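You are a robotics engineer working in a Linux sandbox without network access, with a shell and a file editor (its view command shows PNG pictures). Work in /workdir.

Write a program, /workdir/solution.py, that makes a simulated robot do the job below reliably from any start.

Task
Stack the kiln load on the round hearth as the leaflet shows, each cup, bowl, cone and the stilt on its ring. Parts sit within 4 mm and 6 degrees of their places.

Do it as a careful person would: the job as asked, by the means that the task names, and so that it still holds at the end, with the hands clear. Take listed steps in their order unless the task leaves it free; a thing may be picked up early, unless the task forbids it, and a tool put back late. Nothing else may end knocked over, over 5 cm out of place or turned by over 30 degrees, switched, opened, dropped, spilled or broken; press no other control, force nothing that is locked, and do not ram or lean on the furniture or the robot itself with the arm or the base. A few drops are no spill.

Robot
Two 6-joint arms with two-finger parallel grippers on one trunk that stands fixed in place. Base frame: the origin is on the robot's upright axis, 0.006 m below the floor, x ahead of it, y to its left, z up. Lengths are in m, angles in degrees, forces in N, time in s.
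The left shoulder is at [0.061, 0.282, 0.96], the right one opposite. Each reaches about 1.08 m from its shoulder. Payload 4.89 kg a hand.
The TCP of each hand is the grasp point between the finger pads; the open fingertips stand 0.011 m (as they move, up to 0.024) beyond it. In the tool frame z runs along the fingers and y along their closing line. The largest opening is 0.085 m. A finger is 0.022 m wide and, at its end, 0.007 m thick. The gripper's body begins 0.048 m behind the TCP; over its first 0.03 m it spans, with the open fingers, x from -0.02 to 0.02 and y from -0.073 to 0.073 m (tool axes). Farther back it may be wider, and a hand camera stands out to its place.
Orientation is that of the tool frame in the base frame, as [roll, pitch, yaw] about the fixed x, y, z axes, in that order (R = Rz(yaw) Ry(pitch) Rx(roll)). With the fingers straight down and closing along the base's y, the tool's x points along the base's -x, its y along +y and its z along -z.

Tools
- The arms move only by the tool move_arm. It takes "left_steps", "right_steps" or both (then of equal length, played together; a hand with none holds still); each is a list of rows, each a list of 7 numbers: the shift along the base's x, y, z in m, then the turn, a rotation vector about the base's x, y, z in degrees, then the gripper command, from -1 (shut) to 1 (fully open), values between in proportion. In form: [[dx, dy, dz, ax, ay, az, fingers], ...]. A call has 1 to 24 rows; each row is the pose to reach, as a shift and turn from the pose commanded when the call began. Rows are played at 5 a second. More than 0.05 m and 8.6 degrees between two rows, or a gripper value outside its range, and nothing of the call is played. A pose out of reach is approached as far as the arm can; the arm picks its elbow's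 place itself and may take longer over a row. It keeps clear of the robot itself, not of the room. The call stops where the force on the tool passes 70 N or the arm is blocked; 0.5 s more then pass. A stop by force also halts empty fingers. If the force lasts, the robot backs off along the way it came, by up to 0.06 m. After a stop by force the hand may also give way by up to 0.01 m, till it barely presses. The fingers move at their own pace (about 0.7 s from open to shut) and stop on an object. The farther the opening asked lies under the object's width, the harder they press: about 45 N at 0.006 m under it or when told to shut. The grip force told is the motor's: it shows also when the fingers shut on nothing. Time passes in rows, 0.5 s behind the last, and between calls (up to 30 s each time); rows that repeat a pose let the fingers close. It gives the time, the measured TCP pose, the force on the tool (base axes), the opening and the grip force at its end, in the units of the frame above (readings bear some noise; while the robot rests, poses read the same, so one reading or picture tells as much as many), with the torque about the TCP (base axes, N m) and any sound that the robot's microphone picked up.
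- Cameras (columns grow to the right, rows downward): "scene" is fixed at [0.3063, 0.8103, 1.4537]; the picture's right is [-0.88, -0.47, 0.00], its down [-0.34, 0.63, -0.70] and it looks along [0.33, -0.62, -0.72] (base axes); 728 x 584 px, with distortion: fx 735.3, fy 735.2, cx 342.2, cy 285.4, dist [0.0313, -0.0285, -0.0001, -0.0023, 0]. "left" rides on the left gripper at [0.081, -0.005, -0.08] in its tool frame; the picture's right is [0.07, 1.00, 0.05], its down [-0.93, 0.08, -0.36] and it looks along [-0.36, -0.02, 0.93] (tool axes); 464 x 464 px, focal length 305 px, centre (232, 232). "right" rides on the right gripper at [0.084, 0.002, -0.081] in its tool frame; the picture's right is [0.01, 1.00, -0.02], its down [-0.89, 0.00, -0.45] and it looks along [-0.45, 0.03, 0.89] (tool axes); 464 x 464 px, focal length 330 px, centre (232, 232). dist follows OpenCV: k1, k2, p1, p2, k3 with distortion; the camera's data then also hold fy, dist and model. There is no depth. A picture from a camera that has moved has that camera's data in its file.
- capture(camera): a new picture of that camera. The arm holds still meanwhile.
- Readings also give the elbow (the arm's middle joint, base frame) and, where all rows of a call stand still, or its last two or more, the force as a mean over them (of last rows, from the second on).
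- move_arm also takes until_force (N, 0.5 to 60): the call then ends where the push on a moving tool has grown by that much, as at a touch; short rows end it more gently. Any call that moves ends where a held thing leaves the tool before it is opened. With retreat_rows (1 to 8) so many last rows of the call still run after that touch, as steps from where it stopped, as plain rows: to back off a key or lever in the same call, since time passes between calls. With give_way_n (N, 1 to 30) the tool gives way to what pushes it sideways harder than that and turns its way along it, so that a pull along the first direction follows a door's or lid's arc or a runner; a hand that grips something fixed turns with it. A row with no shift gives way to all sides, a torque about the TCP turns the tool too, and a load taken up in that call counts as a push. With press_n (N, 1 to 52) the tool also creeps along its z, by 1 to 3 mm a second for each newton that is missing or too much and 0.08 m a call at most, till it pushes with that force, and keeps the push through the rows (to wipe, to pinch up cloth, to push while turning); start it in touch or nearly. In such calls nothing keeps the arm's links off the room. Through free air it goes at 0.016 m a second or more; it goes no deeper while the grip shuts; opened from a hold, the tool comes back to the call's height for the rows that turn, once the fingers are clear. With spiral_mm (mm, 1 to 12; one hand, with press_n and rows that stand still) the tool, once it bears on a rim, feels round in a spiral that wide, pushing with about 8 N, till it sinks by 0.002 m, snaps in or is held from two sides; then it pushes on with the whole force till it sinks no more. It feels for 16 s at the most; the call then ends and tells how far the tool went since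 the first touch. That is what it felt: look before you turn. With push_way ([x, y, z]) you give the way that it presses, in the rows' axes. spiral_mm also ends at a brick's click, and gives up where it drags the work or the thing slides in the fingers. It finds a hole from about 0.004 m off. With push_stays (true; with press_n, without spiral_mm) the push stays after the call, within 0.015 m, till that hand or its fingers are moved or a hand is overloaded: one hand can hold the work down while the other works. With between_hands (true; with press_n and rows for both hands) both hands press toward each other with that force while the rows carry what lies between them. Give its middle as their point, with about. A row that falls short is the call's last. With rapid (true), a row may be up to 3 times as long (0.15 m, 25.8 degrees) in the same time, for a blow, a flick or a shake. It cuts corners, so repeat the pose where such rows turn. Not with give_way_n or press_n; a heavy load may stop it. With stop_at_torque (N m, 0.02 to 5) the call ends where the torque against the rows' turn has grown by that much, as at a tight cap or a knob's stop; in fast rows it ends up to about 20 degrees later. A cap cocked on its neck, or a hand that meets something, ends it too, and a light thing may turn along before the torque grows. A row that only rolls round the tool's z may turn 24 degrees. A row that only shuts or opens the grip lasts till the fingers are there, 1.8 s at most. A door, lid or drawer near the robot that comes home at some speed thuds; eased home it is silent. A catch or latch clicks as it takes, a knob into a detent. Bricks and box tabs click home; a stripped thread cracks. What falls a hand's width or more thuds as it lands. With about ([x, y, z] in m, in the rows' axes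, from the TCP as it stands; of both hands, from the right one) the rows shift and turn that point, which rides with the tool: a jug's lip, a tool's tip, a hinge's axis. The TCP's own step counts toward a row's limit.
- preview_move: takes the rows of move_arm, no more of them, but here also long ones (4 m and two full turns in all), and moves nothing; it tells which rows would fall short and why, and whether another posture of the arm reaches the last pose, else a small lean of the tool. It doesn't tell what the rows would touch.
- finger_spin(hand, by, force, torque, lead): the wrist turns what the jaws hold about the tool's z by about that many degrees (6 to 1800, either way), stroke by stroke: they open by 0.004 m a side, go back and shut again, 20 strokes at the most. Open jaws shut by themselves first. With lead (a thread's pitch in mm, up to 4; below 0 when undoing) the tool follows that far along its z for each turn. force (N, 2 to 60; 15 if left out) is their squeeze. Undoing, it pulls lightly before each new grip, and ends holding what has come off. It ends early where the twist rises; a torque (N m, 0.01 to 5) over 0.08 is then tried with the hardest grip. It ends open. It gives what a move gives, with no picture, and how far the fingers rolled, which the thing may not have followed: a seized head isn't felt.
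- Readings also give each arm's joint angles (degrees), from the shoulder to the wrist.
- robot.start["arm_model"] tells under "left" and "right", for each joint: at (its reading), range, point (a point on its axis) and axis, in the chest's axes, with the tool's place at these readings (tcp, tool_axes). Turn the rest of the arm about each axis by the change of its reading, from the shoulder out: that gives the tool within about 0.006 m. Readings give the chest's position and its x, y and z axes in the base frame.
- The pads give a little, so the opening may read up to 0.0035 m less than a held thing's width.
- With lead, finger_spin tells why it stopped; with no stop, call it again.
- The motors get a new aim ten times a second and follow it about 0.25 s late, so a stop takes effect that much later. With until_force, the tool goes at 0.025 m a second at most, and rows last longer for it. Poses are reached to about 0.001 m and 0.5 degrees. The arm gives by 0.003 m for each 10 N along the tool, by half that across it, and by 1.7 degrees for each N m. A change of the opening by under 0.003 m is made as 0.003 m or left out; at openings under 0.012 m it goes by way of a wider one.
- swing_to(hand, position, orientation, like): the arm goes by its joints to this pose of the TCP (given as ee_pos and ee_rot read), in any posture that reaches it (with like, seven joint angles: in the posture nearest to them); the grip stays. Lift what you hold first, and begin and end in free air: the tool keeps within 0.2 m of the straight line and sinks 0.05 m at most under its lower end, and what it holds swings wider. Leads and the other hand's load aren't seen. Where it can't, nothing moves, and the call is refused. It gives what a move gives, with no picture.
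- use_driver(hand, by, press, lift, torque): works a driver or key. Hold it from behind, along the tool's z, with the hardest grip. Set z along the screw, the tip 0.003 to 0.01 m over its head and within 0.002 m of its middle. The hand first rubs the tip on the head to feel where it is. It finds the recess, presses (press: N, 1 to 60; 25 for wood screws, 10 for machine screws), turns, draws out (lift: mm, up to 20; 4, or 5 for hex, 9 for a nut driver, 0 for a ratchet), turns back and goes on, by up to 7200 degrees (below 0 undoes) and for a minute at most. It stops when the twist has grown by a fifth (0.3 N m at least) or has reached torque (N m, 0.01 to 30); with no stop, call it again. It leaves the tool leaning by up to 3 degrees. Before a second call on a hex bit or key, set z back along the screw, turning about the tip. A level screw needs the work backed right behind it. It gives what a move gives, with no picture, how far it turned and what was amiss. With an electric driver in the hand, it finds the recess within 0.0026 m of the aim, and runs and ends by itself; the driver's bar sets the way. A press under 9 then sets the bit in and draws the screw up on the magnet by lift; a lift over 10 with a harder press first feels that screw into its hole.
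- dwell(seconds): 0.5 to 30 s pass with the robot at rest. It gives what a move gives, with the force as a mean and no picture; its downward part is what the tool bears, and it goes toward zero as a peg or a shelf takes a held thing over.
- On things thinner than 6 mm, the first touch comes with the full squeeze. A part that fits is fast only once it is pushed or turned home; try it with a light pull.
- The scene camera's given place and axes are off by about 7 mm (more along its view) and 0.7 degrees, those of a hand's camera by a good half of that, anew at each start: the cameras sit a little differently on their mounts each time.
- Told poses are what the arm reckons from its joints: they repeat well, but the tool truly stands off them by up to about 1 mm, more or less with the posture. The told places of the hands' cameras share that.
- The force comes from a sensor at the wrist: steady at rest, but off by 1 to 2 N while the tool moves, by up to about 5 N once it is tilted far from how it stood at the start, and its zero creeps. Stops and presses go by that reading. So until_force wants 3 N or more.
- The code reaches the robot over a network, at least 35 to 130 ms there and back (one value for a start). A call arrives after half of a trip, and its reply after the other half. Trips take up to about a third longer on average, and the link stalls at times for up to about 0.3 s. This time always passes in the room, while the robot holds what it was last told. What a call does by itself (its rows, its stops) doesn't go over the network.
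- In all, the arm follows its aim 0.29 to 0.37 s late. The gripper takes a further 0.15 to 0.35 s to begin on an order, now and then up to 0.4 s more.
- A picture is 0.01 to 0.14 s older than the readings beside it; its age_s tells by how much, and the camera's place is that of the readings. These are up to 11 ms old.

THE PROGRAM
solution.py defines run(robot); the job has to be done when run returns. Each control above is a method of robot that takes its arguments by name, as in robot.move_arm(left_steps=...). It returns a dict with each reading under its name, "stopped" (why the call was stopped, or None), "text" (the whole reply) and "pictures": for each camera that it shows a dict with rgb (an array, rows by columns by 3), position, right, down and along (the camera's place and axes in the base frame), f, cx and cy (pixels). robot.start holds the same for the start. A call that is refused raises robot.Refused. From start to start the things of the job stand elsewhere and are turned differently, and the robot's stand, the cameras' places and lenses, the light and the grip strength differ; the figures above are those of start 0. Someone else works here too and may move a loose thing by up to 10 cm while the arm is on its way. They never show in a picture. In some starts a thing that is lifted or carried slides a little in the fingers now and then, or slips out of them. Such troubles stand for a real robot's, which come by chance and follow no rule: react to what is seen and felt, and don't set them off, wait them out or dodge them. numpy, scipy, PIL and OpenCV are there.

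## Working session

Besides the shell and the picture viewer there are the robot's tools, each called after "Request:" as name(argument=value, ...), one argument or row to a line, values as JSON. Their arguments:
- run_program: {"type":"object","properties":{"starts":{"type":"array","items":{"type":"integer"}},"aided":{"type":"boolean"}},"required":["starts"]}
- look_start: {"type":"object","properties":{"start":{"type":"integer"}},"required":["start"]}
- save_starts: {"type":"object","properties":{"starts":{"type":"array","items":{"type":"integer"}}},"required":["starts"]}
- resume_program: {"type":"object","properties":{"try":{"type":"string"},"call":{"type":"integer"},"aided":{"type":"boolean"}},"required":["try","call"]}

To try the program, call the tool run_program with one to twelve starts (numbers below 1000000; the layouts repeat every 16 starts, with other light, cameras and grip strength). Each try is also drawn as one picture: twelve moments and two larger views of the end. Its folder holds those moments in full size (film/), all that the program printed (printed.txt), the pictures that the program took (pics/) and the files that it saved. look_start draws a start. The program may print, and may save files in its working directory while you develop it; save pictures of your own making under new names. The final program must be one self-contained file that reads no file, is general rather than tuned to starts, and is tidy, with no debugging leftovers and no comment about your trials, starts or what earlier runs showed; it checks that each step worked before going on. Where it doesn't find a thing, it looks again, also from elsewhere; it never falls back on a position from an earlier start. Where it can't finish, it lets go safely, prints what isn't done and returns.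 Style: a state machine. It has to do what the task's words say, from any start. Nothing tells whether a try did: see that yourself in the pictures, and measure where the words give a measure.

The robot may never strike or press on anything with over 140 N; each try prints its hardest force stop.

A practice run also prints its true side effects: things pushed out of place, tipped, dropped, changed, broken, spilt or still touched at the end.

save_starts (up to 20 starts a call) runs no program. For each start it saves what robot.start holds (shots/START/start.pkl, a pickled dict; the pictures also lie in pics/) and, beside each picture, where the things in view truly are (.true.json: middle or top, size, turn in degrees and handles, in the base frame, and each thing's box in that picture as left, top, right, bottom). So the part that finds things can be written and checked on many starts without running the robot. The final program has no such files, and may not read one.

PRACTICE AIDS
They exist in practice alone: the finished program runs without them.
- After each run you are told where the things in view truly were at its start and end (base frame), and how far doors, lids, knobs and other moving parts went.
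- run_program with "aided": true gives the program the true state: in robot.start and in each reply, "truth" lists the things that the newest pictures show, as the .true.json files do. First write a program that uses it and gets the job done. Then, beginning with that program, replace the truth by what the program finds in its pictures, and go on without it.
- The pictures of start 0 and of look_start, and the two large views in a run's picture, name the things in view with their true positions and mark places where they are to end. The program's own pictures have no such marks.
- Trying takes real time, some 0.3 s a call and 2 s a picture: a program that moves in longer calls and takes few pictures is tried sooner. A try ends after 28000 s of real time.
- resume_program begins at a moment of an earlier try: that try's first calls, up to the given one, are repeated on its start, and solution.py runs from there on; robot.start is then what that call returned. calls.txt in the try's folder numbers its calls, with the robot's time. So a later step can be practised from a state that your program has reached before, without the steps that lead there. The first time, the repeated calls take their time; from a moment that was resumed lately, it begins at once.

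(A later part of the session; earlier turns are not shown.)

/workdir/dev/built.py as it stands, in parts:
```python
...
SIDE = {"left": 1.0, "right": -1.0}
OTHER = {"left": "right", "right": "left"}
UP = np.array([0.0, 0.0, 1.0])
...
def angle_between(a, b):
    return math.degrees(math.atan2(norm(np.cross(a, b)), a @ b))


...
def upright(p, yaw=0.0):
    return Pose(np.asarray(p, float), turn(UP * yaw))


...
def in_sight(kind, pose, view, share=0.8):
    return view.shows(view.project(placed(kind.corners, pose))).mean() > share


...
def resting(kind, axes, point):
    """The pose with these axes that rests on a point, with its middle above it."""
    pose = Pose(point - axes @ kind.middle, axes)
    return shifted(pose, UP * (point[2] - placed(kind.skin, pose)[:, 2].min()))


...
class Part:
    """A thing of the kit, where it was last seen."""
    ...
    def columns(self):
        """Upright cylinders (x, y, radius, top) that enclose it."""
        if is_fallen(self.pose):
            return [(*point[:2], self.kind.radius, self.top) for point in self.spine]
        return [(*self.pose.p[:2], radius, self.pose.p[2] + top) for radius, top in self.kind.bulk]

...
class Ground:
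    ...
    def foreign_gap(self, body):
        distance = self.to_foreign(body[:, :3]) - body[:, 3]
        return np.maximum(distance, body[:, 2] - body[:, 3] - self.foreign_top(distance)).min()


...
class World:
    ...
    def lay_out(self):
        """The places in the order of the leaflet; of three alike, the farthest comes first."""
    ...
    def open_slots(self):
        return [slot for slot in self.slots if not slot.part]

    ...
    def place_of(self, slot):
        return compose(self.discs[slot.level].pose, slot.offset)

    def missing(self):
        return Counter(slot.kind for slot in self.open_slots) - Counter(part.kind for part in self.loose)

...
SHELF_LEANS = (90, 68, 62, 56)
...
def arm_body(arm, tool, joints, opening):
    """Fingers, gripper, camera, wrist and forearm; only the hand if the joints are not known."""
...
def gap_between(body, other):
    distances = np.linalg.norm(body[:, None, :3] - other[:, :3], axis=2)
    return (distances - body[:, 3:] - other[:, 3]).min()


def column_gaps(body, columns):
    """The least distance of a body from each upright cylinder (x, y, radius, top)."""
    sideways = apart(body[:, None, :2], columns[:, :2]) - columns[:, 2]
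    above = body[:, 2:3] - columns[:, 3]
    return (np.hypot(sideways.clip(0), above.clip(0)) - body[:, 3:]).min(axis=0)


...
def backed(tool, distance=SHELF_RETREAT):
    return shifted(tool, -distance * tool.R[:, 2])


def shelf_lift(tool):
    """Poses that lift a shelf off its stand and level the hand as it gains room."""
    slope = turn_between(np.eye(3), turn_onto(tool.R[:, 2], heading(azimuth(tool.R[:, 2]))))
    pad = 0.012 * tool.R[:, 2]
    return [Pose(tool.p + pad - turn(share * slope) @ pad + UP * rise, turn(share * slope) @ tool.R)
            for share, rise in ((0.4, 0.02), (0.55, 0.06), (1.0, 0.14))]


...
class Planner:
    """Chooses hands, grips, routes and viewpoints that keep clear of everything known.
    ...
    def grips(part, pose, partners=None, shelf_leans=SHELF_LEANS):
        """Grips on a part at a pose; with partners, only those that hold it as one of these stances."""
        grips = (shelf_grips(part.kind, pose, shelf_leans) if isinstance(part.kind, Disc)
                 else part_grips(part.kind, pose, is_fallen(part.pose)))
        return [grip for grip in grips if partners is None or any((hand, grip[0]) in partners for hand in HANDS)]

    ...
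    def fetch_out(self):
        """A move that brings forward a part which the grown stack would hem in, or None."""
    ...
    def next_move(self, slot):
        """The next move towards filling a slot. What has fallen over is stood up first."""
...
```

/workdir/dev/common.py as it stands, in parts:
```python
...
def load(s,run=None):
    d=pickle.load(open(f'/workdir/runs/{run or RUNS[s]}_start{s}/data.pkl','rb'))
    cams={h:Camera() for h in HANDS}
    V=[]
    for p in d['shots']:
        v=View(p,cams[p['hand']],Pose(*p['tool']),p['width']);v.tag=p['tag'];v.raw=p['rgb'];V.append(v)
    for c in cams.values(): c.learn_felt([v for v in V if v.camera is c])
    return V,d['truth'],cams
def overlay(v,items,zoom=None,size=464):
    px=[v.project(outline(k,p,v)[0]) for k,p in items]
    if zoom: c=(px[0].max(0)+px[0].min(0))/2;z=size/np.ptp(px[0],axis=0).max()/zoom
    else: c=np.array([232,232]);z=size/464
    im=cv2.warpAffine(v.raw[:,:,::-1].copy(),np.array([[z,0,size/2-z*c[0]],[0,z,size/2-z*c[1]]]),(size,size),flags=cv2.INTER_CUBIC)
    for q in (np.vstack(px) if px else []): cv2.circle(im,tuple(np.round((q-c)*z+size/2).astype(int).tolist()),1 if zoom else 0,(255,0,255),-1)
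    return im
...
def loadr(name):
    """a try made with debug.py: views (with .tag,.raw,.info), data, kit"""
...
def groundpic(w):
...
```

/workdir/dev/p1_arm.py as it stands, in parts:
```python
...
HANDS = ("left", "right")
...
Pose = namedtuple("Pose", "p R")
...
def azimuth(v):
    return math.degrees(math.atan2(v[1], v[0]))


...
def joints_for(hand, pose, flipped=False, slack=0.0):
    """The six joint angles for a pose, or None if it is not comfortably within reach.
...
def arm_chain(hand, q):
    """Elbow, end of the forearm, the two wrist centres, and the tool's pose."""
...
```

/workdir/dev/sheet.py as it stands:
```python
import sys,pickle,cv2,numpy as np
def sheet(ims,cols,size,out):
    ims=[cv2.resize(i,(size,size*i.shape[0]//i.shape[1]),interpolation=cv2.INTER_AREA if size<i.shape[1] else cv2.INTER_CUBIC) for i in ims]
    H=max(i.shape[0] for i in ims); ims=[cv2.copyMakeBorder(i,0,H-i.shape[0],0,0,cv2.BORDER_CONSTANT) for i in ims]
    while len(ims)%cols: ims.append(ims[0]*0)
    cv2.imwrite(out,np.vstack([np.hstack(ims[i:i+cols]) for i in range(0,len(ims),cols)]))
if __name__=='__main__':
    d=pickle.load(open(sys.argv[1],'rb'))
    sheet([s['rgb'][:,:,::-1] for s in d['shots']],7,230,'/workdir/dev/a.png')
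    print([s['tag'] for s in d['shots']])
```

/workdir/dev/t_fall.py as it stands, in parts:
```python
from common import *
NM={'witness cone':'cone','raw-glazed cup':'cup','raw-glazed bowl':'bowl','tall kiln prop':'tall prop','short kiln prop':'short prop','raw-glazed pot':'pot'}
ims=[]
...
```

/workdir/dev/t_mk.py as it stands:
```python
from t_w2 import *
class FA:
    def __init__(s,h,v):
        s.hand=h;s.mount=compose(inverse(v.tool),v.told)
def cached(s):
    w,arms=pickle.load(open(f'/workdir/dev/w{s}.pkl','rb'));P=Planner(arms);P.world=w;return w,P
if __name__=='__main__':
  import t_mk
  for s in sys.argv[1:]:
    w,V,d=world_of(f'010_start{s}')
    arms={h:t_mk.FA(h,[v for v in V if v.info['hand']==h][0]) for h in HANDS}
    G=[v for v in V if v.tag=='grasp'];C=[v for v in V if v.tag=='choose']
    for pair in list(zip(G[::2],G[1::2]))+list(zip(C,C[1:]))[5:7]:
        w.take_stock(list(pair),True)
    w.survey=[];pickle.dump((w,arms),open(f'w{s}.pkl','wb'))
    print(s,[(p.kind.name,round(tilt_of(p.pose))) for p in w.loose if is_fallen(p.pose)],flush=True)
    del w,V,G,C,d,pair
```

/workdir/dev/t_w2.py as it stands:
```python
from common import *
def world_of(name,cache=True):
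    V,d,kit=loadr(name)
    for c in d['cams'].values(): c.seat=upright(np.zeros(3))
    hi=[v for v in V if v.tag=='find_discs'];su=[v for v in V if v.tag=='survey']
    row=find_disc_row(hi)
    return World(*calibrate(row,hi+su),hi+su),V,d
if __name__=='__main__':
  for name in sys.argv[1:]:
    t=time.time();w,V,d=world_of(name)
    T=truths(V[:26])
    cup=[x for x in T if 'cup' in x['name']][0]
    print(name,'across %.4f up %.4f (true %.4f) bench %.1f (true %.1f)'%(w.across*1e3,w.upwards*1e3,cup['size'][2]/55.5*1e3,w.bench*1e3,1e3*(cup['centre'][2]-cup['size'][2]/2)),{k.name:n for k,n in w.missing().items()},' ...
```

View /workdir/runs/011_start8/film.png

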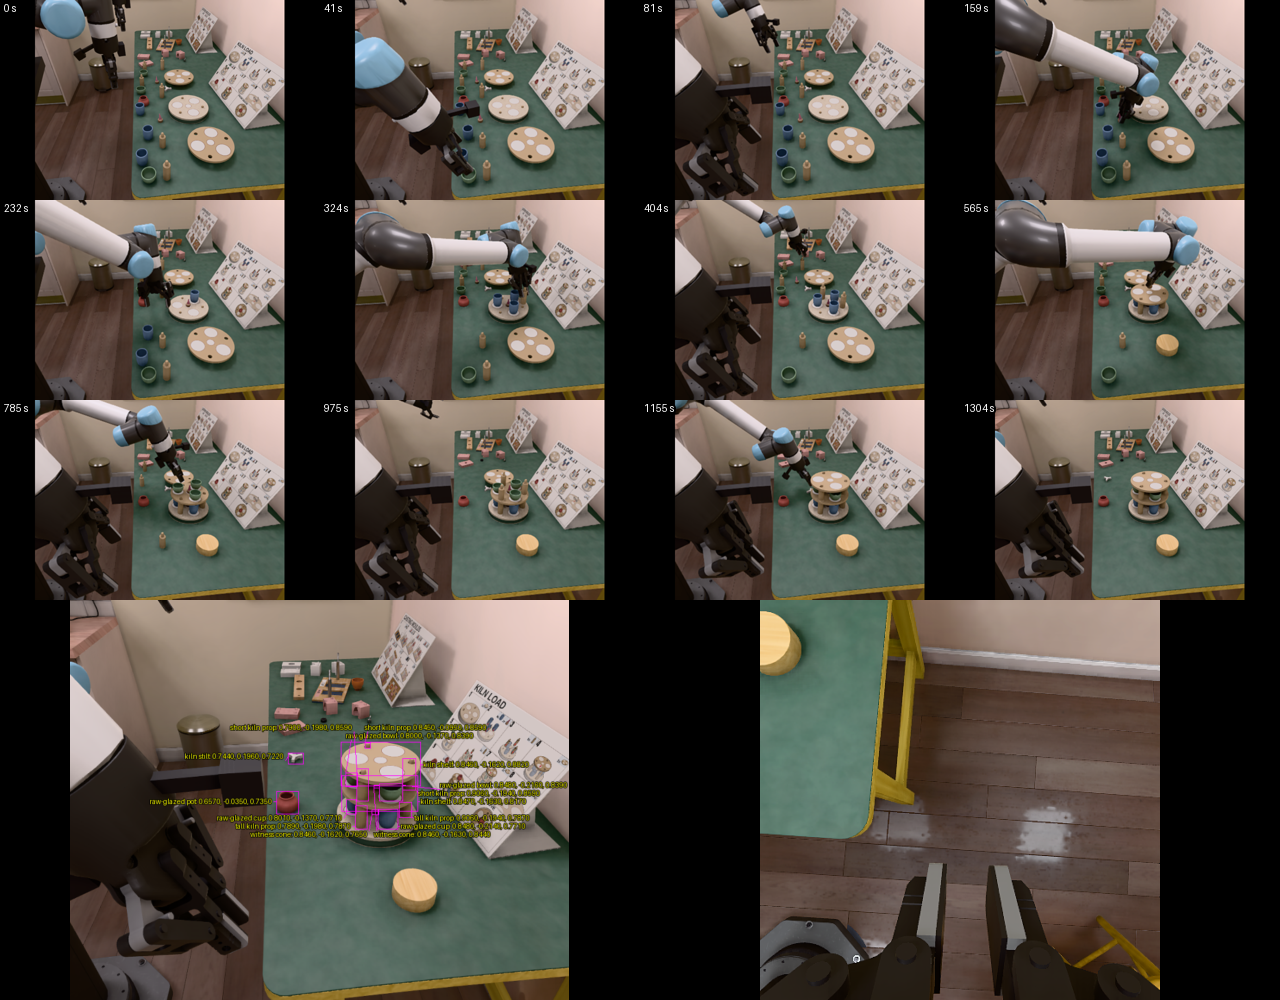

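```bash
cd /workdir && awk '$1>1227 && $1<1237' runs/011_start8/log.txt | cut -c1-360 | grep -v "fit see_load" | head -30; tail -22 runs/011_start8/log.txt | cut -c1-300; grep -c "meet the robot" runs/0*/log.txt; sed -n 479,486p runs/011_start8/calls.txt
```

```text
1227.8       #480 move_arm l 1  [722.4,164.4,796.8] F [0.4, 2.2, -1.1] w 0.0097 64.5
1227.8 SET_DOWN stilt left PARK
1227.8     pic 119 #481
1227.8    >> SLID [1.3,-0.0,-4.6] [ 0.  -7.6  0. ]
1230.2       #482 move_arm l 7  [722.9,166.0,796.5] F [0.4, 2.7, -1.7] w 0.0097 64.8
1231.4       #483 move_arm l 8 7 [722.7,166.0,793.5] F [0.7, 3.0, -1.3] w 0.0097 64.9
1231.4    >> left hand out of reach, approached as far as the arm can: row 2 (row 2: the arm would meet the robot's body; short by 0.013 m and 0.0 degrees)
1232.3       #484 move_arm l 7 7 [722.7,166.0,793.6] F [0.9, 2.7, -1.0] w 0.0097 64.0
1232.3    >> left hand out of reach, approached as far as the arm can: row 1 (row 1: the arm would meet the robot's body; short by 0.007 m and 0.0 degrees)
1232.3 RECOVER stilt left PARK
1233.3       #485 move_arm l 4  [722.7,166.0,793.5] F [0.7, 2.7, -1.1] w 0.0097 65.1
1233.3    >> left hand out of reach, approached as far as the arm can: row 1 (row 1: the arm would meet the robot's body; short by 0.007 m and 0.0 degrees)
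1234.3       #486 move_arm l 4  [722.7,166.0,793.5] F [1.0, 2.6, -1.0] w 0.0097 64.9
1234.3    >> left hand out of reach, approached as far as the arm can: row 1 (row 1: the arm would meet the robot's body; short by 0.008 m and 0.0 degrees)
1234.3 RECOVER stilt left PARK
1235.3       #487 move_arm l 4  [722.7,166.0,793.5] F [0.6, 2.7, -1.1] w 0.0097 64.7
1235.3    >> left hand out of reach, approached as far as the arm can: row 1 (row 1: the arm would meet the robot's body; short by 0.007 m and 0.0 degrees)
1236.3       #488 move_arm l 4  [722.7,166.0,793.5] F [0.6, 2.6, -1.0] w 0.0097 65.1
1236.3    >> left hand out of reach, approached as far as the arm can: row 1 (row 1: the arm would meet the robot's body; short by 0.008 m and 0.0 degrees)
1236.3 RECOVER stilt left PARK
1279.8 RECOVER stilt left PARK
1280.8       #533 move_arm l 4  [722.9,166.0,795.5] F [0.8, 2.8, -1.6] w 0.0097 64.8
1280.8    >> left hand out of reach, approached as far as the arm can: row 1 (row 1: the arm would meet the robot's body; short by 0.007 m and 0.0 degrees)
1281.8       #534 move_arm l 4  [722.9,166.1,795.5] F [0.4, 2.8, -1.6] w 0.0097 64.6
1281.8    >> left hand out of reach, approached as far as the arm can: row 1 (row 1: the arm would meet the robot's body; short by 0.007 m and 0.0 degrees)
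1281.8 RECOVER stilt left PARK
1282.8       #535 move_arm l 4  [722.9,166.1,795.5] F [0.3, 2.8, -1.4] w 0.0097 64.5
1282.8    >> left hand out of reach, approached as far as the arm can: row 1 (row 1: the arm would meet the robot's body; short by 0.007 m and 0.0 degrees)
1283.8       #536 move_arm l 4  [722.9,166.1,795.5] F [0.4, 2.2, -1.4] w 0.0097 64.6
1283.8    >> left hand out of reach, approached as far as the arm can: row 1 (row 1: the arm would meet the robot's body; short by 0.007 m and 0.0 degrees)
1283.8 RECOVER stilt left PARK
1284.8       #537 move_arm l 4  [722.9,166.0,795.5] F [0.4, 2.9, -1.6] w 0.0097 65.0
1284.8    >> left hand out of reach, approached as far as the arm can: row 1 (row 1: the arm would meet the robot's body; short by 0.007 m and 0.0 degrees)
1285.7       #538 move_arm l 4  [722.9,166.1,795.5] F [0.2, 2.4, -1.3] w 0.0097 64.7
1285.7    >> left hand out of reach, approached as far as the arm can: row 1 (row 1: the arm would meet the robot's body; short by 0.007 m and 0.0 degrees)
1285.7 FINISH stilt left PARK
1289.7       #539 move_arm l 22 8 [723.6,166.0,737.9] F [0.9, 3.5, 1.1] w 0.0097 64.5
1289.7    >> stopped in row 17 (left hand): the force on the tool changed by as much as was asked; the commanded pose now lies on the row's line, as far along as the tool got
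1291.3       #540 move_arm l 2  [723.5,166.1,738.0] F [0.6, 2.6, -1.0] w 0.0211 0.0
1293.5       #541 move_arm l 7  [706.8,136.4,749.3] F [0.6, 2.9, -0.9] w 0.0211 0.0
1299.2       #542 move_arm l 24  [641.4,544.3,944.3] F [-0.2, 0.8, -0.7] w 0.0211 0.2
1304.0       #543 move_arm l 20  [469.5,640.5,1080.1] F [-0.1, 1.2, -0.9] w 0.0211 0.0
runs/008_start0/log.txt:0
runs/009_start1/log.txt:0
runs/009_start2/log.txt:0
runs/009_start3/log.txt:0
runs/009_start4/log.txt:0
runs/009_start5/log.txt:0
runs/009_start6/log.txt:0
runs/009_start7/log.txt:0
runs/009_start8/log.txt:0
runs/010_start10/log.txt:0
runs/010_start11/log.txt:0
runs/010_start12/log.txt:0
runs/010_start13/log.txt:0
runs/010_start15/log.txt:0
runs/010_start9/log.txt:0
runs/011_start10/log.txt:0
runs/011_start11/log.txt:0
runs/011_start2/log.txt:0
runs/011_start3/log.txt:0
runs/011_start5/log.txt:0
runs/011_start7/log.txt:0
runs/011_start8/log.txt:56
runs/011_start9/log.txt:0
479 1226.8 s move_arm
480 1227.8 s move_arm
481 1227.9 s capture
482 1230.2 s move_arm
483 1231.4 s move_arm
484 1232.3 s move_arm
485 1233.3 s move_arm
486 1234.3 s move_arm
```

```bash
cd /workdir/dev && export OMP_NUM_THREADS=1 && cat > t_a.py <<'E'
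from common import *
V,d,kit=loadr('011_start8')
for i in (106,113,119):
    v=V[i];print(i,v.tool.p,np.round(joints_for(v.info['hand'],v.tool,slack=20),1), Rotation.from_matrix(v.tool.R).as_euler('xyz',degrees=True))
import collections
Q=[]
for f in sorted(glob.glob('/workdir/runs/0[01][189]_*/data.pkl')):
    d=pickle.load(open(f,'rb'))
    for p in d['shots']:
        q=joints_for(p['hand'],Pose(*p['tool']),slack=20)
        if q is not None: Q.append(q)
Q=np.array(Q);print(len(Q));print(np.percentile(Q,[0,1,5,50,95,99,100],axis=0).round())
E
python3 t_a.py; python3 - <<'E'
import pickle
d=pickle.load(open('/workdir/shots/0/start.pkl','rb'))
import pprint;pprint.pprint(d['arm_model']['left'],width=200)
E
```

```text
106 [0.7514 0.0214 0.828 ] [ 5.2 63.5 49.5 71.2 34.3 42.5] [-179.4  -65.2 -120.3]
113 [ 0.7491 -0.0109  0.8275] [ 7.6 64.5 47.9 73.2 33.2 45.9] [ 179.6  -64.9 -119.6]
119 [0.7224 0.1644 0.7968] [ 28.   55.9  85.1 144.8 154.7 -94. ] [179.7 -64.8  60.6]
1763
[[ -48.  -21.   15.   65.   25. -168.]
 [ -32.    4.   23.   87.   57. -161.]
 [ -22.   14.   31.   96.   65. -155.]
 [   8.   46.   71.  131.   78.  143.]
 [  29.   67.  122.  167.  113.  158.]
 [  36.   71.  132.  199.  115.  164.]
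 [  46.   85.  142.  219.  155.  167.]]
{'at': [-0.42, 15.96, 0.0, 92.51, 108.46, 89.98, -0.44],
 'axis': [[0.0, 0.0, -1.0], [-0.0074, 1.0, 0.0], [0.0, 0.0, 0.0], [-0.0074, 1.0, 0.0], [0.0074, -1.0, 0.0], [1.0, 0.0074, -0.0003], [0.0003, 0.0003, 1.0]],
 'point': [[0.06, 0.42, 0.0], [0.061, 0.282, 0.0], [0.061, 0.282, 0.0], [0.1769, 0.4139, 0.4086], [0.5487, 0.4166, 0.2844], [0.5497, 0.2896, 0.2844], [0.6496, 0.2903, 0.1843]],
 'range': [[-170.0, 170.0], [-95.0, 112.0], [0.0, 0.0], [2.0, 164.0], [-66.0, 273.0], [-170.0, 170.0], [-175.0, 175.0]],
 'slides': [False, False, False, False, False, False, False],
 'tcp': [0.6496, 0.2903, 0.0423],
 'tool_axes': [[-1.0, 0.0003, 0.0003], [0.0003, 1.0, -0.0003], [-0.0003, -0.0003, -1.0]]}
```

```bash
cd /workdir/dev && export OMP_NUM_THREADS=1 && cat > t_a.py <<'E'
from t_mk import *
V,d,kit=loadr('011_start8')
arms={h:FA(h,[v for v in V if v.info['hand']==h][0]) for h in HANDS}
def g(h,T):
    q=joints_for(h,T,slack=20)
    if q is None: return None
    b=arm_body(arms[h],T,q,0.03);n=len(b)-10
    hand=np.delete(b[:n],[n-4,n-5],axis=0)
    return gap_between(hand,b[n+3:]),q
for i in (106,113,119): print(i,g(V[i].info['hand'],V[i].tool))
Q=[]
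for f in sorted(glob.glob('/workdir/runs/0[01][189]_*/data.pkl')):
    d=pickle.load(open(f,'rb'))
    for p in d['shots']:
        r=g(p['hand'],Pose(*p['tool']))
        if r: Q.append(r)
Q.sort(key=lambda r:r[0])
for r in Q[:8]: print(round(r[0],3),r[1].round())
for j5 in (90,110,125,135,145,155,-90,-125,-140,-155):
    print(j5,[int(1e3*min(gap_between(np.delete(b[:-10],[-4,-5],axis=0),b[-7:]) for j6 in range(-180,180,30) for q in [np.array([0,50,80,j4,j5,j6])] for b in [arm_body(arms['left'],arm_chain('left',q)[-1],q,.03)])) for j4 in range(-60,270,30)])
E
python3 t_a.py
```

```text
106 (np.float64(0.12656226256543068), array([ 5.2207, 63.505 , 49.5353, 71.2203, 34.2502, 42.4558]))
113 (np.float64(0.12700440152231818), array([ 7.56  , 64.5328, 47.8634, 73.1702, 33.2014, 45.8949]))
119 (np.float64(0.014387346061068076), array([ 27.9649,  55.9142,  85.1425, 144.8051, 154.7426, -94.0022]))
0.014 [ 28.  56.  85. 145. 155. -94.]
0.046 [  5.  36.  92. 119. 114. -68.]
0.046 [  5.  40.  93. 124. 113. -68.]
0.047 [ 24.  68.  42.  95. 110. -52.]
0.048 [ 24.  66.  40.  91. 110. -51.]
0.048 [  4.  56.  57.  95. 110. -45.]
0.048 [ -7.  34.  91. 108. 110. -49.]
0.048 [  4.  53.  55.  89. 110. -44.]
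90 [3, -26, 5, 53, 87, 87, 87, 87, 87, 87, 80]
110 [-46, -66, -30, 19, 49, 49, 49, 49, 49, 49, 49]
125 [-62, -46, -37, -7, 19, 19, 19, 19, 19, 19, 19]
135 [-58, -62, -50, -17, -1, -1, -1, -1, -1, -1, -1]
145 [-62, -63, -55, -24, -22, -22, -22, -22, -22, -22, -22]
155 [-74, -61, -64, -39, -39, -39, -39, -39, -39, -39, -39]
-90 [80, 87, 87, 87, 87, 87, 87, 54, 4, -26, 2]
-125 [17, 17, 17, 17, 17, 17, 17, -7, -36, -46, -68]
-140 [-10, -10, -10, -10, -10, -10, -10, -21, -54, -67, -55]
-155 [-39, -39, -39, -39, -39, -39, -39, -39, -65, -59, -74]
```

```bash
cd /workdir/dev && export OMP_NUM_THREADS=1 && cat t_plan.py t_cache.py t_why.py; ls /workdir/runs/*/data.pkl -la | awk '{print $5,$9}'
```

```text
from common import *
class R: pass
for s in ([int(a) for a in sys.argv[1:]] or RUNS):
    V,T,discs,kit,tz,c=loadc(s);U=[v for v in V if v.tag in('high','mid','cal','hearth')]
    w=World(discs,c['ac'],U)
    r=R();r.start=pickle.load(open(f'/workdir/shots/{s}/start.pkl','rb'))
    arms={h:Arm(r,h) for h in HANDS};P=Planner(arms);P.world=w
    out=[];t0=time.time()
    for n in range(40):
        if not w.open_slots: break
        sl=w.open_slots[0];m=(P.fetch_out() if len(w.stacked)==1 else None) or P.next_move(sl)
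        if m is None: out.append('FAIL '+str(sl));break
        out.append('%s%s:%s%d/%.1f'%('' if m.slot else 'PARK-',m.part.kind.name[:4],m.hand[0],round(angle_between(m.take.tool.R[:,2],-UP)),m.cost))
        m.part.pose=m.goal
        if m.slot: w.loose.remove(m.part);sl.part=m.part
    print(s,'%.0fs'%(time.time()-t0),' '.join(out))
print(joints_for('left',rest_pose('left')))
from common import *
for s in RUNS:
    V,T,cams=load(s)
    H=[v for v in V if v.tag=='high']
    row=find_disc_row(H)
    print(s,[np.round([q for _,q in round_patches(v)],2) for v in H])
    U=[v for v in V if v.tag in('mid','cal','hearth')]
    discs,ac=calibrate(row,U)
    sz=[t['size'][2] for t in T if 'tall' in t['name']][0]/88
    pickle.dump(dict(discs=[tuple(d) for d in discs],ac=ac,sz=sz,seat={h:tuple(c.seat) for h,c in cams.items()}),open(f'cal{s}.pkl','wb'))
from t_mk import *
def why(P,part,pose,keys=None):
    w=P.world;out={}
    others=[o for o in w.stacked+w.loose if o is not part]
    for (key,tool,c),arm in product(P.grips(part,pose),P.arms.values()):
        q=joints_for(arm.hand,tool);r=[]
        if q is None: r=['ik']
        else:
            b=arm_body(arm,tool,q,open_width(part.kind))
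            low=b[:,2]-b[:,3]-w.bench
            if low.min()<0.002: r.append('low%d(%d)'%(low.argmin()-len(b),low.min()*1e3))
            if w.ground.foreign_gap(b)<0.003: r.append('foreign')
            r+=[o.kind.name[:4] for o in others if column_gaps(b,np.array(o.columns())).min()<0.004]
            if joints_for(arm.hand,P.raised(arm,tool)) is None: r.append('ikup')
            if gap_between(b[b[:,3]>0],P.resting[OTHER[arm.hand]])<0.04: r.append('arm')
        out.setdefault((key[0],round(math.degrees(math.asin(tool.R[2,0])),-1)),set()).add(arm.hand[0]+':'+(','.join(r) or 'OK'))
    for k in sorted(out):
        if abs(k[0]) in (55,85,125,165): print('     ',k,' '.join(sorted(out[k]))[:110])
for s,n in ((9,'tall prop'),(10,'tall prop'),(12,'bowl')):
    w,P=cached(s);p=[p for p in w.loose if p.kind.name==n and is_fallen(p.pose)][-1]
    print(s,n,p.middle,azimuth(p.pose.R[:,2]));why(P,p,p.pose)
    print([(o.kind.name,np.round((o.middle-p.middle)[:2]*1e3)) for o in w.loose+w.stacked if apart(o.middle,p.middle)<0.07+o.kind.radius],len(P.handy_spots(p,HANDS)),len(P.takes(p,p.pose,set())))
V,d,kit=loadr('010_start13');k=kit['stilt'];views=V[56:58]
p=Pose(*V[57].info['part'][1]);q=locate(k,p,views,0.06,True);print(q.quality,q.pose.p)
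r=locate_fallen(k,q.pose.p,views);print(r.quality,tilt_of(r.pose),r.pose.p)
V,d,kit=loadr('010_start15');k=kit['stilt'];views=V[56:58]
p=Pose(*V[57].info['part'][1]);q=locate(k,p,views,0.09,True);print(q.quality,q.pose.p)
r=locate_fallen(k,q.pose.p,views);print(r.quality,tilt_of(r.pose),r.pose.p)
17517040 /workdir/runs/004_start0/data.pkl
17517037 /workdir/runs/005_start1/data.pkl
17517037 /workdir/runs/005_start10/data.pkl
16219469 /workdir/runs/005_start12/data.pkl
17517040 /workdir/runs/005_start14/data.pkl
17517040 /workdir/runs/005_start2/data.pkl
16868253 /workdir/runs/005_start3/data.pkl
16868250 /workdir/runs/005_start4/data.pkl
17517037 /workdir/runs/005_start8/data.pkl
11677936 /workdir/runs/006_start0/data.pkl
5190033 /workdir/runs/006_start14/data.pkl
67529876 /workdir/runs/008_start0/data.pkl
72071689 /workdir/runs/009_start1/data.pkl
33760639 /workdir/runs/009_start2/data.pkl
57144480 /workdir/runs/009_start3/data.pkl
66879729 /workdir/runs/009_start4/data.pkl
117568388 /workdir/runs/009_start5/data.pkl
72724833 /workdir/runs/009_start6/data.pkl
46100883 /workdir/runs/009_start7/data.pkl
32461096 /workdir/runs/009_start8/data.pkl
47390595 /workdir/runs/010_start10/data.pkl
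46090798 /workdir/runs/010_start11/data.pkl
44794503 /workdir/runs/010_start12/data.pkl
48689884 /workdir/runs/010_start13/data.pkl
48685047 /workdir/runs/010_start15/data.pkl
44795833 /workdir/runs/010_start9/data.pkl
81169801 /workdir/runs/011_start10/data.pkl
80517508 /workdir/runs/011_start11/data.pkl
85714737 /workdir/runs/011_start2/data.pkl
72727135 /workdir/runs/011_start3/data.pkl
72726789 /workdir/runs/011_start5/data.pkl
67529148 /workdir/runs/011_start7/data.pkl
77917877 /workdir/runs/011_start8/data.pkl
40256234 /workdir/runs/011_start9/data.pkl
```

```bash
cd /workdir/dev && export OMP_NUM_THREADS=1 && mkdir -p W && cat > t_mkw.py <<'E'
from t_mk import *
import t_mk
for name in sys.argv[1:]:
    w,V,d=world_of(name);s=int(name.split('start')[1])%16
    arms={h:t_mk.FA(h,[v for v in V if v.info['hand']==h][0]) for h in HANDS}
    pickle.dump((w,arms),open(f'W/{s}.pkl','wb'));print(s,w.hearth.pose.p,round(w.bench,3),azimuth(w.back),{k.name:n for k,n in w.missing().items()},flush=True)
    del w,V,d
E
python3 t_mkw.py 008_start0 009_start1 011_start2 011_start3 009_start4 011_start5 009_start6 011_start7 > /tmp/a.txt 2>&1 &
python3 t_mkw.py 011_start8 011_start9 011_start10 011_start11 010_start12 010_start13 010_start15; wait; cat /tmp/a.txt
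```

```text
8 [ 0.8468 -0.1625  0.7435] 0.714 -9.582562290512323 {}
9 [0.9156 0.1465 0.6739] 0.647 10.321723494116323 {}
10 [ 0.901  -0.033   0.6716] 0.643 -0.8727831181763388 {}
11 [ 0.9393 -0.1112  0.779 ] 0.748 -6.803089988148794 {'stilt': 1}
12 [ 0.9174 -0.3145  0.7511] 0.72 -13.802413872239097 {}
13 [ 0.8881 -0.0321  0.81  ] 0.779 2.450285823543745 {}
15 [ 0.8336 -0.1468  0.7947] 0.764 -12.829714734818854 {}
0 [0.8644 0.129  0.7073] 0.677 6.2434652461801186 {}
1 [0.8745 0.0641 0.7929] 0.759 11.682535622731335 {}
2 [ 0.922  -0.0643  0.7478] 0.721 3.0562155978558985 {}
3 [ 0.8751 -0.2273  0.7284] 0.699 -6.275048761254783 {}
4 [ 0.8694 -0.2067  0.8316] 0.801 -10.073990647190431 {}
5 [0.9288 0.1802 0.7194] 0.691 17.529965984879336 {}
6 [ 0.8085 -0.131   0.7474] 0.721 -15.80957122481368 {}
7 [0.901  0.1061 0.7476] 0.721 8.371325523498323 {}
```

```bash
cd /workdir/dev && export OMP_NUM_THREADS=1 && cat > t_plan.py <<'E'
from t_mk import *
import built
def get(s,seed=0):
    w,arms=pickle.load(open(f'/workdir/dev/W/{s}.pkl','rb'))
    off=np.zeros(3)
    if seed:
        r=np.random.default_rng(seed*100+s);off=r.uniform(-1,1,3)*[.025,.05,.02]
        w.hearth.pose=upright(w.hearth.pose.p,r.uniform(0,120));w.slots=w.lay_out()
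        for p in w.loose: p.pose=upright(p.pose.p,r.uniform(0,360))
    built.shoulder=lambda h:np.array([0.06,0.42*SIDE[h],0.96])+off
    if w.missing(): w.loose.append(Part(w.kit['stilt'],upright([.89,-.267,w.bench],57)))
    P=Planner(arms);P.world=w;return w,P
def play(w,P,until=None):
    out=[]
    for n in range(40):
        if not w.open_slots or (until and until(w)): break
        sl=w.open_slots[0];m=(P.fetch_out() if len(w.stacked)==1 else None) or P.next_move(sl)
        if m is None: out.append('FAIL '+str(sl));break
        if not m.slot or m.cost>2.5 or m.part.kind.name=='shelf': out.append('%s%s:%s%d/%.1f'%('' if m.slot else 'PARK-',m.part.kind.name[:4],m.hand[0],round(angle_between(m.take.tool.R[:,2],-UP)),m.cost))
        m.part.pose=m.goal
        if m.slot: w.loose.remove(m.part);sl.part=m.part
    return out
if __name__=='__main__':
  for seed in eval(sys.argv[1]):
    for s in ([int(a) for a in sys.argv[2:]] or [s for s in range(16) if s!=14]):
        w,P=get(s,seed);t0=time.time();out=play(w,P)
        print(seed,s,'%.0fs'%(time.time()-t0),' '.join(out),flush=True)
E
cat > t_why.py <<'E'
from t_plan import *
def why(P,part,pose,putting):
    w=P.world;out={}
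    others=[o for o in w.stacked+w.loose if o is not part]
    for (key,tool,c),arm in product(P.grips(part,pose,None,[90] if putting else SHELF_LEANS),P.arms.values()):
        if key[1]%12: continue
        path=[tool,backed(tool)]+([] if putting else shelf_lift(tool));r=set()
        for i,T in enumerate(path):
            q=built.joints_for(arm.hand,T,True)
            if q is None:
                q=built.joints_for(arm.hand,T,True,200);r.add('far%d'%i if q is None else 'lim%d%s'%(i,q.round().astype(int)));break
            b=built.arm_body(arm,T,q,.017 if putting else .038)
            low=b[:,2]-b[:,3]-w.bench
            if low.min()<0.002: r.add('low%d'%(low.argmin()-len(b)))
            if w.ground.foreign_gap(b)<0.003: r.add('foreign')
            r|={o.kind.name[:4] for o in others if column_gaps(b,np.array(o.columns())).min()<0.003}
            if gap_between(b[b[:,3]>0],P.resting[OTHER[arm.hand]])<0.04: r.add('arm')
        if 'far0' not in r and not any(x.startswith('low') for x in r): out.setdefault((arm.hand,key[0],round(azimuth(tool.R[:,2])),key[1]),[]).append('%d:'%round(angle_between(tool.R[:,2],-UP))+(','.join(sorted(r)) or 'OK'))
    for k in sorted(out):
        if not all('lim0' in x for x in out[k]): print('  ',k,' '.join(out[k])[:150])
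s=int(sys.argv[1]);w,P=get(s,int(sys.argv[2]));print(play(w,P));sl=w.open_slots[0]
S=[p for p in w.loose if p.kind is sl.kind]
print('put');why(P,S[0],w.place_of(sl),True)
for p in S: print(p.pose.p);why(P,p,p.pose,False)
E
python3 t_why.py 9 0
```

```text
['FAIL shelf over the hearth']
put
   ('left', -90, -52, 60) 90:foreign,lim1[-14  63  80  53 -25  90],shel,tall
   ('left', -90, -40, 72) 90:foreign,shor,tall
   ('left', -90, -28, 84) 90:cone,foreign
   ('left', -90, -16, 96) 90:cup
   ('left', -90, -4, 108) 90:cup
   ('left', -90, 8, 0) 90:cup
   ('left', -90, 20, 12) 90:cup
   ('left', -90, 32, 24) 90:cup
   ('left', 90, -52, 60) 90:foreign,lim1[-14  63  80  53 -25 -90],shel,tall
   ('left', 90, -40, 72) 90:foreign,shor,tall
   ('left', 90, -28, 84) 90:cone,foreign
   ('left', 90, -16, 96) 90:cup
   ('left', 90, -4, 108) 90:cup
   ('left', 90, 8, 0) 90:cup
   ('left', 90, 20, 12) 90:cup
   ('left', 90, 32, 24) 90:cup
   ('right', -90, -4, 108) 90:cup
   ('right', -90, 8, 0) 90:cup
   ('right', -90, 20, 12) 90:cup
   ('right', -90, 32, 24) 90:cup
   ('right', -90, 44, 36) 90:OK
   ('right', -90, 56, 48) 90:tall
   ('right', -90, 68, 60) 90:shor,tall
   ('right', 90, -4, 108) 90:cup
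   ('right', 90, 8, 0) 90:cup
   ('right', 90, 20, 12) 90:cup
   ('right', 90, 32, 24) 90:cup
   ('right', 90, 44, 36) 90:OK
   ('right', 90, 56, 48) 90:tall
   ('right', 90, 68, 60) 90:shor,tall
[ 0.9664 -0.1383  0.6888]
   ('left', -90, -45, 36) 68:tall
   ('left', -90, -33, 48) 68:OK 62:OK
   ('left', -90, -21, 60) 68:OK 62:OK
   ('left', 90, -45, 36) 68:OK
   ('left', 90, -33, 48) 68:OK 62:OK
   ('left', 90, -21, 60) 68:OK 62:OK
   ('right', -90, -21, 60) 68:OK 62:OK 56:OK
   ('right', -90, -9, 72) 68:shor,stil 62:shor,stil 56:shor,stil
   ('right', -90, 3, 84) 68:bowl,shor,stil 62:bowl,shor,stil 56:shor,stil
   ('right', -90, 15, 96) 68:bowl,stil 62:bowl,stil 56:stil
   ('right', -90, 27, 108) 68:bowl,stil 62:bowl,stil 56:stil
   ('right', -90, 39, 0) 68:bowl,shor 62:bowl,shor 56:shor
   ('right', -90, 51, 12) 68:shor 62:shor 56:shor
   ('right', 90, -21, 60) 68:OK 62:OK 56:OK
   ('right', 90, -9, 72) 68:shor,stil 62:shor,stil 56:shor,stil
   ('right', 90, 3, 84) 68:bowl,shor,stil 62:bowl,shor,stil 56:shor,stil
   ('right', 90, 15, 96) 68:bowl,stil 62:bowl,stil 56:stil
   ('right', 90, 27, 108) 68:bowl,stil 62:bowl,stil 56:stil
   ('right', 90, 39, 0) 68:bowl,shor 62:bowl,shor 56:shor
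   ('right', 90, 51, 12) 68:shor 62:shor 56:shor
[0.8762 0.3571 0.689 ]
   ('left', -90, -52, 84) 90:lim0[-30  71  73  54  -8  90] 68:lim0[-28  78  48 -32 -24  24] 62:foreign,lim2[-29  76  51 -26 -19  28] 56:foreign,lim2[-28  76  50 -31 -22  25]
   ('left', -90, -40, 96) 90:lim0[-28  66  87  63 -21  90] 68:foreign,lim3[-28  59  82  25 -24  67] 62:foreign,lim4[-28  50  92  52 -21  90] 56:foreign,lim4[-28  50  92  52 -21
   ('left', -90, -28, 108) 68:foreign 62:foreign 56:foreign
   ('left', -90, -16, 0) 68:foreign,shor 62:shor 56:OK
   ('left', -90, -4, 12) 68:bowl 62:bowl 56:bowl
   ('left', -90, 8, 24) 68:bowl,foreign 62:bowl,foreign 56:bowl,foreign
   ('left', -90, 20, 36) 68:bowl,foreign,pot 62:bowl,foreign,pot 56:bowl,foreign
   ('left', -90, 32, 48) 68:foreign,pot 62:foreign,pot 56:foreign
   ('left', -90, 44, 60) 68:foreign 62:foreign 56:foreign
   ('left', -90, 56, 72) 90:lim0[  17   77   56   43 -163   90] 68:lim2[  17   80   38   -9 -158  126] 62:lim2[  16   81   35  -18 -156  132] 56:lim3[  16   77   38  -16 -157 
   ('left', 90, -52, 84) 90:lim0[-30  71  73  54  -8 -90] 68:lim0[ -28   78   48  -32  -24 -156] 62:foreign,lim2[ -29   76   51  -26  -19 -152] 56:foreign,lim2[ -28   76   50 
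   ('left', 90, -40, 96) 90:lim0[-28  66  87  63 -21 -90] 68:foreign,lim3[ -28   59   82   25  -24 -113] 62:foreign,lim4[-28  50  92  52 -21 -90] 56:foreign,lim4[-28  50  92  
   ('left', 90, -28, 108) 68:foreign 62:foreign 56:foreign
   ('left', 90, -16, 0) 68:foreign,shor 62:foreign,shor 56:OK
   ('left', 90, -4, 12) 68:bowl,foreign 62:bowl,foreign 56:bowl,foreign
   ('left', 90, 8, 24) 68:bowl,foreign 62:bowl,foreign 56:bowl,foreign
   ('left', 90, 20, 36) 68:bowl,foreign,pot 62:bowl,foreign,pot 56:bowl,foreign
   ('left', 90, 32, 48) 68:foreign,pot 62:foreign,pot 56:foreign
   ('left', 90, 44, 60) 68:OK 62:OK 56:OK
   ('left', 90, 56, 72) 90:lim0[  17   77   56   43 -163  -90] 68:cup,lim2[  17   80   38   -9 -158  -54] 62:cup,lim2[  16   81   35  -18 -156  -48],tall 56:cup,lim3[  16   7
```

```bash
cd /workdir/dev && export OMP_NUM_THREADS=1 && cat > t_a.py <<'E'
from t_plan import *
ims=[]
for s in [s for s in range(16) if s!=14]:
    w,P=get(s);im=groundpic(w)[60:290];cv2.putText(im,str(s),(5,20),0,.7,(0,0,0),2);ims.append(im);print(s,'%.3f %.3f'%(w.across*1e3,w.upwards*1e3),end='; ')
ims.append(ims[0]*0)
cv2.imwrite('a.png',np.vstack([np.hstack(ims[i:i+4]) for i in range(0,16,4)]))
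print()
for s in range(16):
    T=json.load(open(glob.glob(f'/workdir/shots/{s}/pics/*scene.true.json')[0]));T=T if isinstance(T,list) else T['things']
    g={t['name']:t['size'] for t in T if 'size' in t}
    try: print(s,g['raw-glazed cup'],g['tall kiln prop'],'gap %.1f'%(1e3*(g['tall kiln prop'][2]*68/87.8-g['raw-glazed cup'][2])))
    except Exception as e: print(s,e)
E
python3 t_a.py; grep -B3 -A3 "^.......CHECK_SHELF" ../runs/011_start{2,3,7}/log.txt | grep -v ">>" | cut -d- -f2- | cut -c1-150
```

```text
0 1.116 0.999; 1 1.093 1.141; 2 0.960 0.884; 3 0.984 0.995; 4 1.091 1.038; 5 1.077 0.952; 6 0.998 0.875; 7 0.971 0.895; 8 1.018 0.999; 9 1.024 0.893; 10 0.922 0.946; 11 1.189 1.034; 12 1.154 1.053; 13 1.076 1.037; 15 1.113 1.025; 
0 [0.045, 0.043, 0.055] [0.027, 0.027, 0.088] gap 13.2
1 [0.044, 0.042, 0.063] [0.027, 0.027, 0.099] gap 13.7
2 [0.039, 0.037, 0.049] [0.023, 0.023, 0.077] gap 10.6
3 [0.04, 0.038, 0.055] [0.024, 0.024, 0.087] gap 12.4
4 [0.044, 0.042, 0.058] [0.027, 0.027, 0.092] gap 13.3
5 [0.044, 0.042, 0.052] [0.026, 0.026, 0.083] gap 12.3
6 [0.04, 0.039, 0.048] [0.024, 0.024, 0.077] gap 11.6
7 [0.039, 0.038, 0.05] [0.024, 0.024, 0.079] gap 11.2
8 [0.041, 0.039, 0.055] [0.025, 0.025, 0.087] gap 12.4
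9 [0.042, 0.04, 0.049] [0.025, 0.025, 0.078] gap 11.4
10 [0.037, 0.035, 0.051] [0.023, 0.023, 0.08] gap 11.0
11 [0.048, 0.046, 0.057] [0.029, 0.029, 0.091] gap 13.5
12 [0.047, 0.045, 0.058] [0.028, 0.028, 0.092] gap 13.3
13 [0.044, 0.042, 0.058] [0.026, 0.026, 0.092] gap 13.3
14 [0.042, 0.04, 0.05] [0.026, 0.026, 0.079] gap 11.2
15 [0.045, 0.043, 0.057] [0.027, 0.027, 0.09] gap 12.7
 738.6     lowered 0.6
 739.9       #314 move_arm r 2  [874.1,-138.7,812.5] F [1.9, -5.1, 3.3] w 0.0159 0.1
../runs/011_start2/log.txt: 739.9 CHECK_SHELF shelf right slot
 742.7       #315 move_arm r 11  [855.3,-168.7,812.6] F [1.7, -4.5, 3.9] w 0.0159 0.5
 742.7     pic 90 #316
 742.7     fit see_shelf shelf q0.99 [0.0,-0.0,0.0] [ 0.  0. -0.] [921.4,-63.5,817.9] tilt 0.3 yaw 90.1
-
1074.1     lowered -1.0
1075.5       #461 move_arm l 2  [847.4,-19.1,870.2] F [-4.1, -1.0, -5.2] w 0.0159 0.0
../runs/011_start2/log.txt:1075.5 CHECK_SHELF shelf left slot
1078.4       #462 move_arm l 11  [816.8,-1.0,869.7] F [-4.1, -1.9, -4.6] w 0.0159 0.1
1078.4     pic 123 #463
1078.4     fit see_shelf shelf q0.98 [0.0,-0.0,0.0] [-0.  0. -0.] [922.0,-64.0,874.2] tilt 0.1 yaw 90.0
-
 627.9     lowered 1.8
 629.5       #251 move_arm r 2  [788.0,-253.1,801.4] F [2.0, 0.1, -0.6] w 0.0163 0.0
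../runs/011_start3/log.txt: 629.5 CHECK_SHELF shelf right slot
 632.5       #252 move_arm r 11  [753.2,-262.9,801.0] F [2.0, 0.6, -1.5] w 0.0163 0.1
 632.5     pic 70 #253
 632.5     fit see_shelf shelf q0.99 [-0.0,0.0,0.0] [ 0. -0. -0.] [874.8,-227.0,807.3] tilt 0.1 yaw 103.4
-
1009.1     lowered 0.1
1010.7       #403 move_arm r 2  [800.3,-181.3,865.7] F [2.0, -0.3, 0.3] w 0.0163 0.2
../runs/011_start3/log.txt:1010.7 CHECK_SHELF shelf right slot
1013.7       #404 move_arm r 11  [769.8,-162.0,865.6] F [2.6, 0.5, 0.0] w 0.0163 0.0
1013.7     pic 103 #405
1013.7     fit see_shelf shelf q0.99 [-0.0,0.0,0.0] [-0.  0. -0.] [875.8,-226.9,871.3] tilt 0.1 yaw 103.5
-
 484.9     lowered 1.6
 486.4       #203 move_arm r 2  [823.6,63.3,813.6] F [-6.9, 1.4, 2.9] w 0.0164 0.1
../runs/011_start7/log.txt: 486.4 CHECK_SHELF shelf right slot
 489.3       #204 move_arm r 11  [792.0,46.0,813.6] F [-6.6, 1.5, 2.9] w 0.0164 0.1
 489.3     pic 58 #205
 489.3     fit see_shelf shelf q0.98 [0.0,0.0,0.0] [-0.  0.  0.] [901.5,106.6,819.1] tilt 0.2 yaw 65.1
-
 888.0     lowered 0.7
 889.5       #371 move_arm l 2  [841.4,169.5,872.9] F [-2.0, -2.5, -1.3] w 0.0164 0.1
../runs/011_start7/log.txt: 889.5 CHECK_SHELF shelf left slot
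 892.4       #372 move_arm l 11  [815.5,195.5,872.5] F [-1.7, -2.5, -0.8] w 0.0164 0.1
 892.4     pic 95 #373
 892.4     fit see_shelf shelf q0.99 [0.0,0.0,0.0] [ 0. -0. -0.] [901.9,106.9,877.1] tilt 0.1 yaw 65.1
```

View /workdir/dev/a.png

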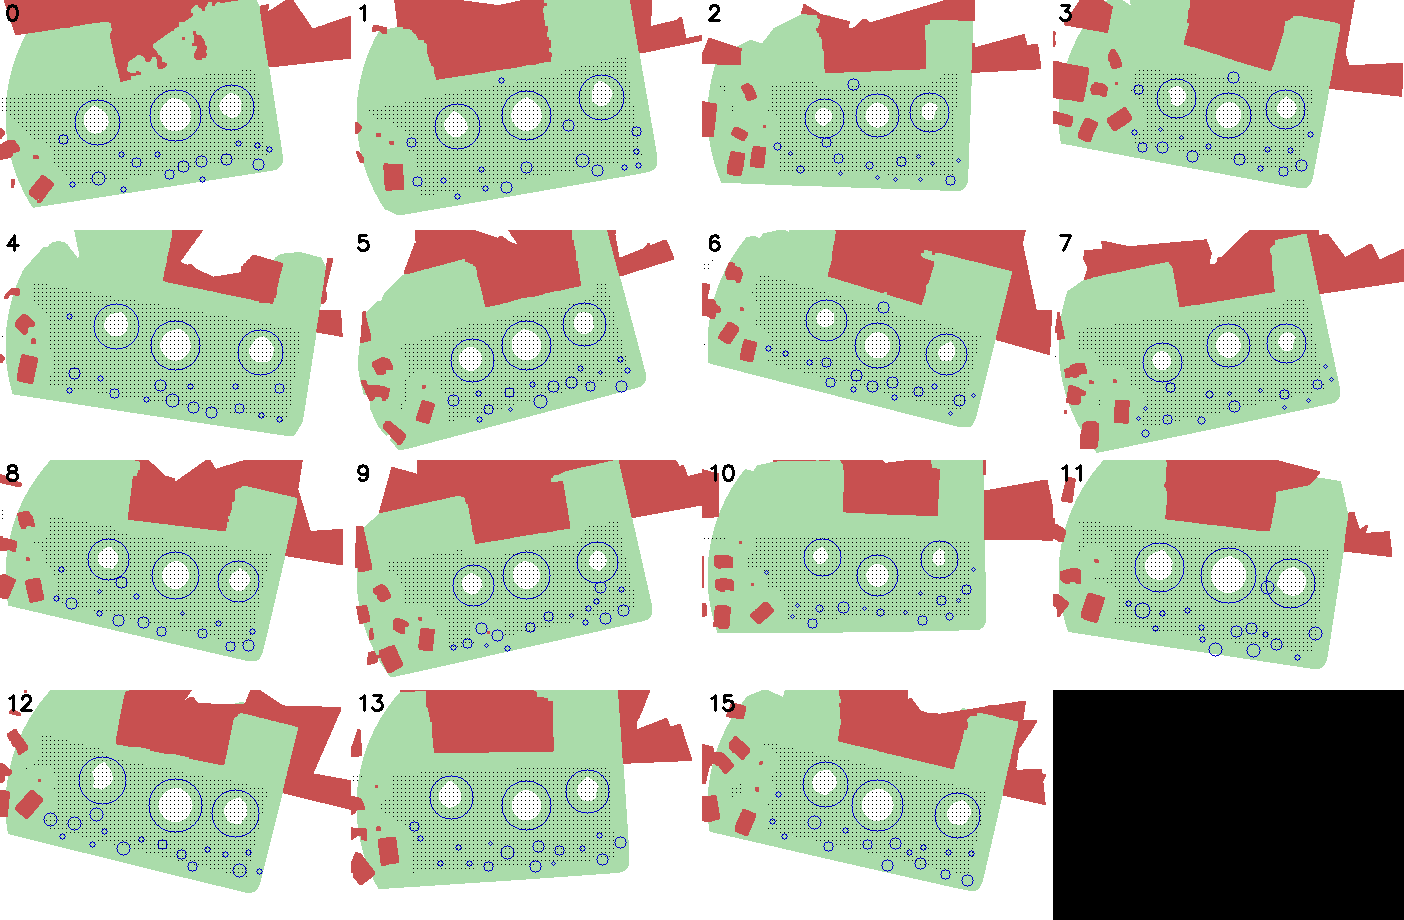

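```bash
cd /workdir/dev && export OMP_NUM_THREADS=1 && tail -22 ../runs/011_start11/log.txt | cut -c1-200; cat > t_a.py <<'E'
from common import *
V,d,kit=loadr('011_start11')
k=kit['stilt'];P=upright([.8978,-.2711,d['world']['bench']],57)
ims=[]
for i,v in enumerate(V):
    if in_sight(k,P,v,.9) and (i<34 or i>118):
        im=overlay(v,[(k,P)],3.2,220);cv2.putText(im,str(i),(5,20),0,.7,(0,0,0),2);ims.append(im)
ims=ims[:20]+ims[-4:]
while len(ims)%6: ims.append(ims[0]*0)
cv2.imwrite('a.png',np.vstack([np.hstack(ims[i:i+6]) for i in range(0,len(ims),6)]))
E
python3 t_a.py
```

```text
1238.5     pic 121 #447
1240.4       #448 move_arm l 5  [617.6,76.3,948.7] F [-0.8, 0.6, 0.1] w 0.0847 0.0
1240.4     pic 122 #449
1240.4    >> FOUND stilt [594.5,-137.7,767.9] t85
1240.4 CHOOSE 
1240.4   plan stilt [602.4,-139.1,767.2] tilt 85 -> [719.3,-171.2,748.1] lean 20 65 cost 1.0
1240.4 APPROACH stilt right PARK
1252.5       #450 move_arm l 18  [469.9,639.6,1079.7] F [1.0, -0.6, -0.1] w 0.0847 0.1
1258.1       #451 move_arm r 24  [588.4,-135.0,849.5] F [-0.3, 0.6, 0.3] w 0.0847 0.1
1259.3       #452 move_arm r 2  [588.2,-135.2,842.7] F [-1.3, 0.5, -0.2] w 0.0847 0.2
1259.3     pic 123 #453
1259.3     look_for confirm stilt [602.4,-139.1,767.2] q0.27 d[7.5,-7.1,0.0] yaw0.1
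1259.3    >> LOST stilt [594.5,-137.7,767.9]
1259.3     look_for newcomers stilt [894.1,-278.4,748.1] q0.90 d[3.7,7.3,0.0] yaw27.6
1259.3     look_for newcomers stilt [915.8,-267.7,748.1] q0.89 d[-18.0,-3.4,0.0] yaw27.5
1259.3     look_for newcomers stilt [859.3,-252.6,748.1] q0.71 d[0.6,-11.5,0.0] yaw18.9
1259.3     look_for newcomers stilt [1226.6,-485.2,748.1] q0.71 d[16.1,14.0,0.0] yaw84.7
1259.3    >> FOUND stilt [897.8,-271.1,756.1] t0
1259.3 CHOOSE 
1259.3 FINISH 
1266.2       #454 move_arm r 24  [479.8,-631.7,1080.5] F [-1.2, 0.7, -0.7] w 0.0847 0.0
1267.6       #455 move_arm r 3  [470.5,-640.4,1080.4] F [-1.2, 1.5, 0.3] w 0.0847 0.0
```

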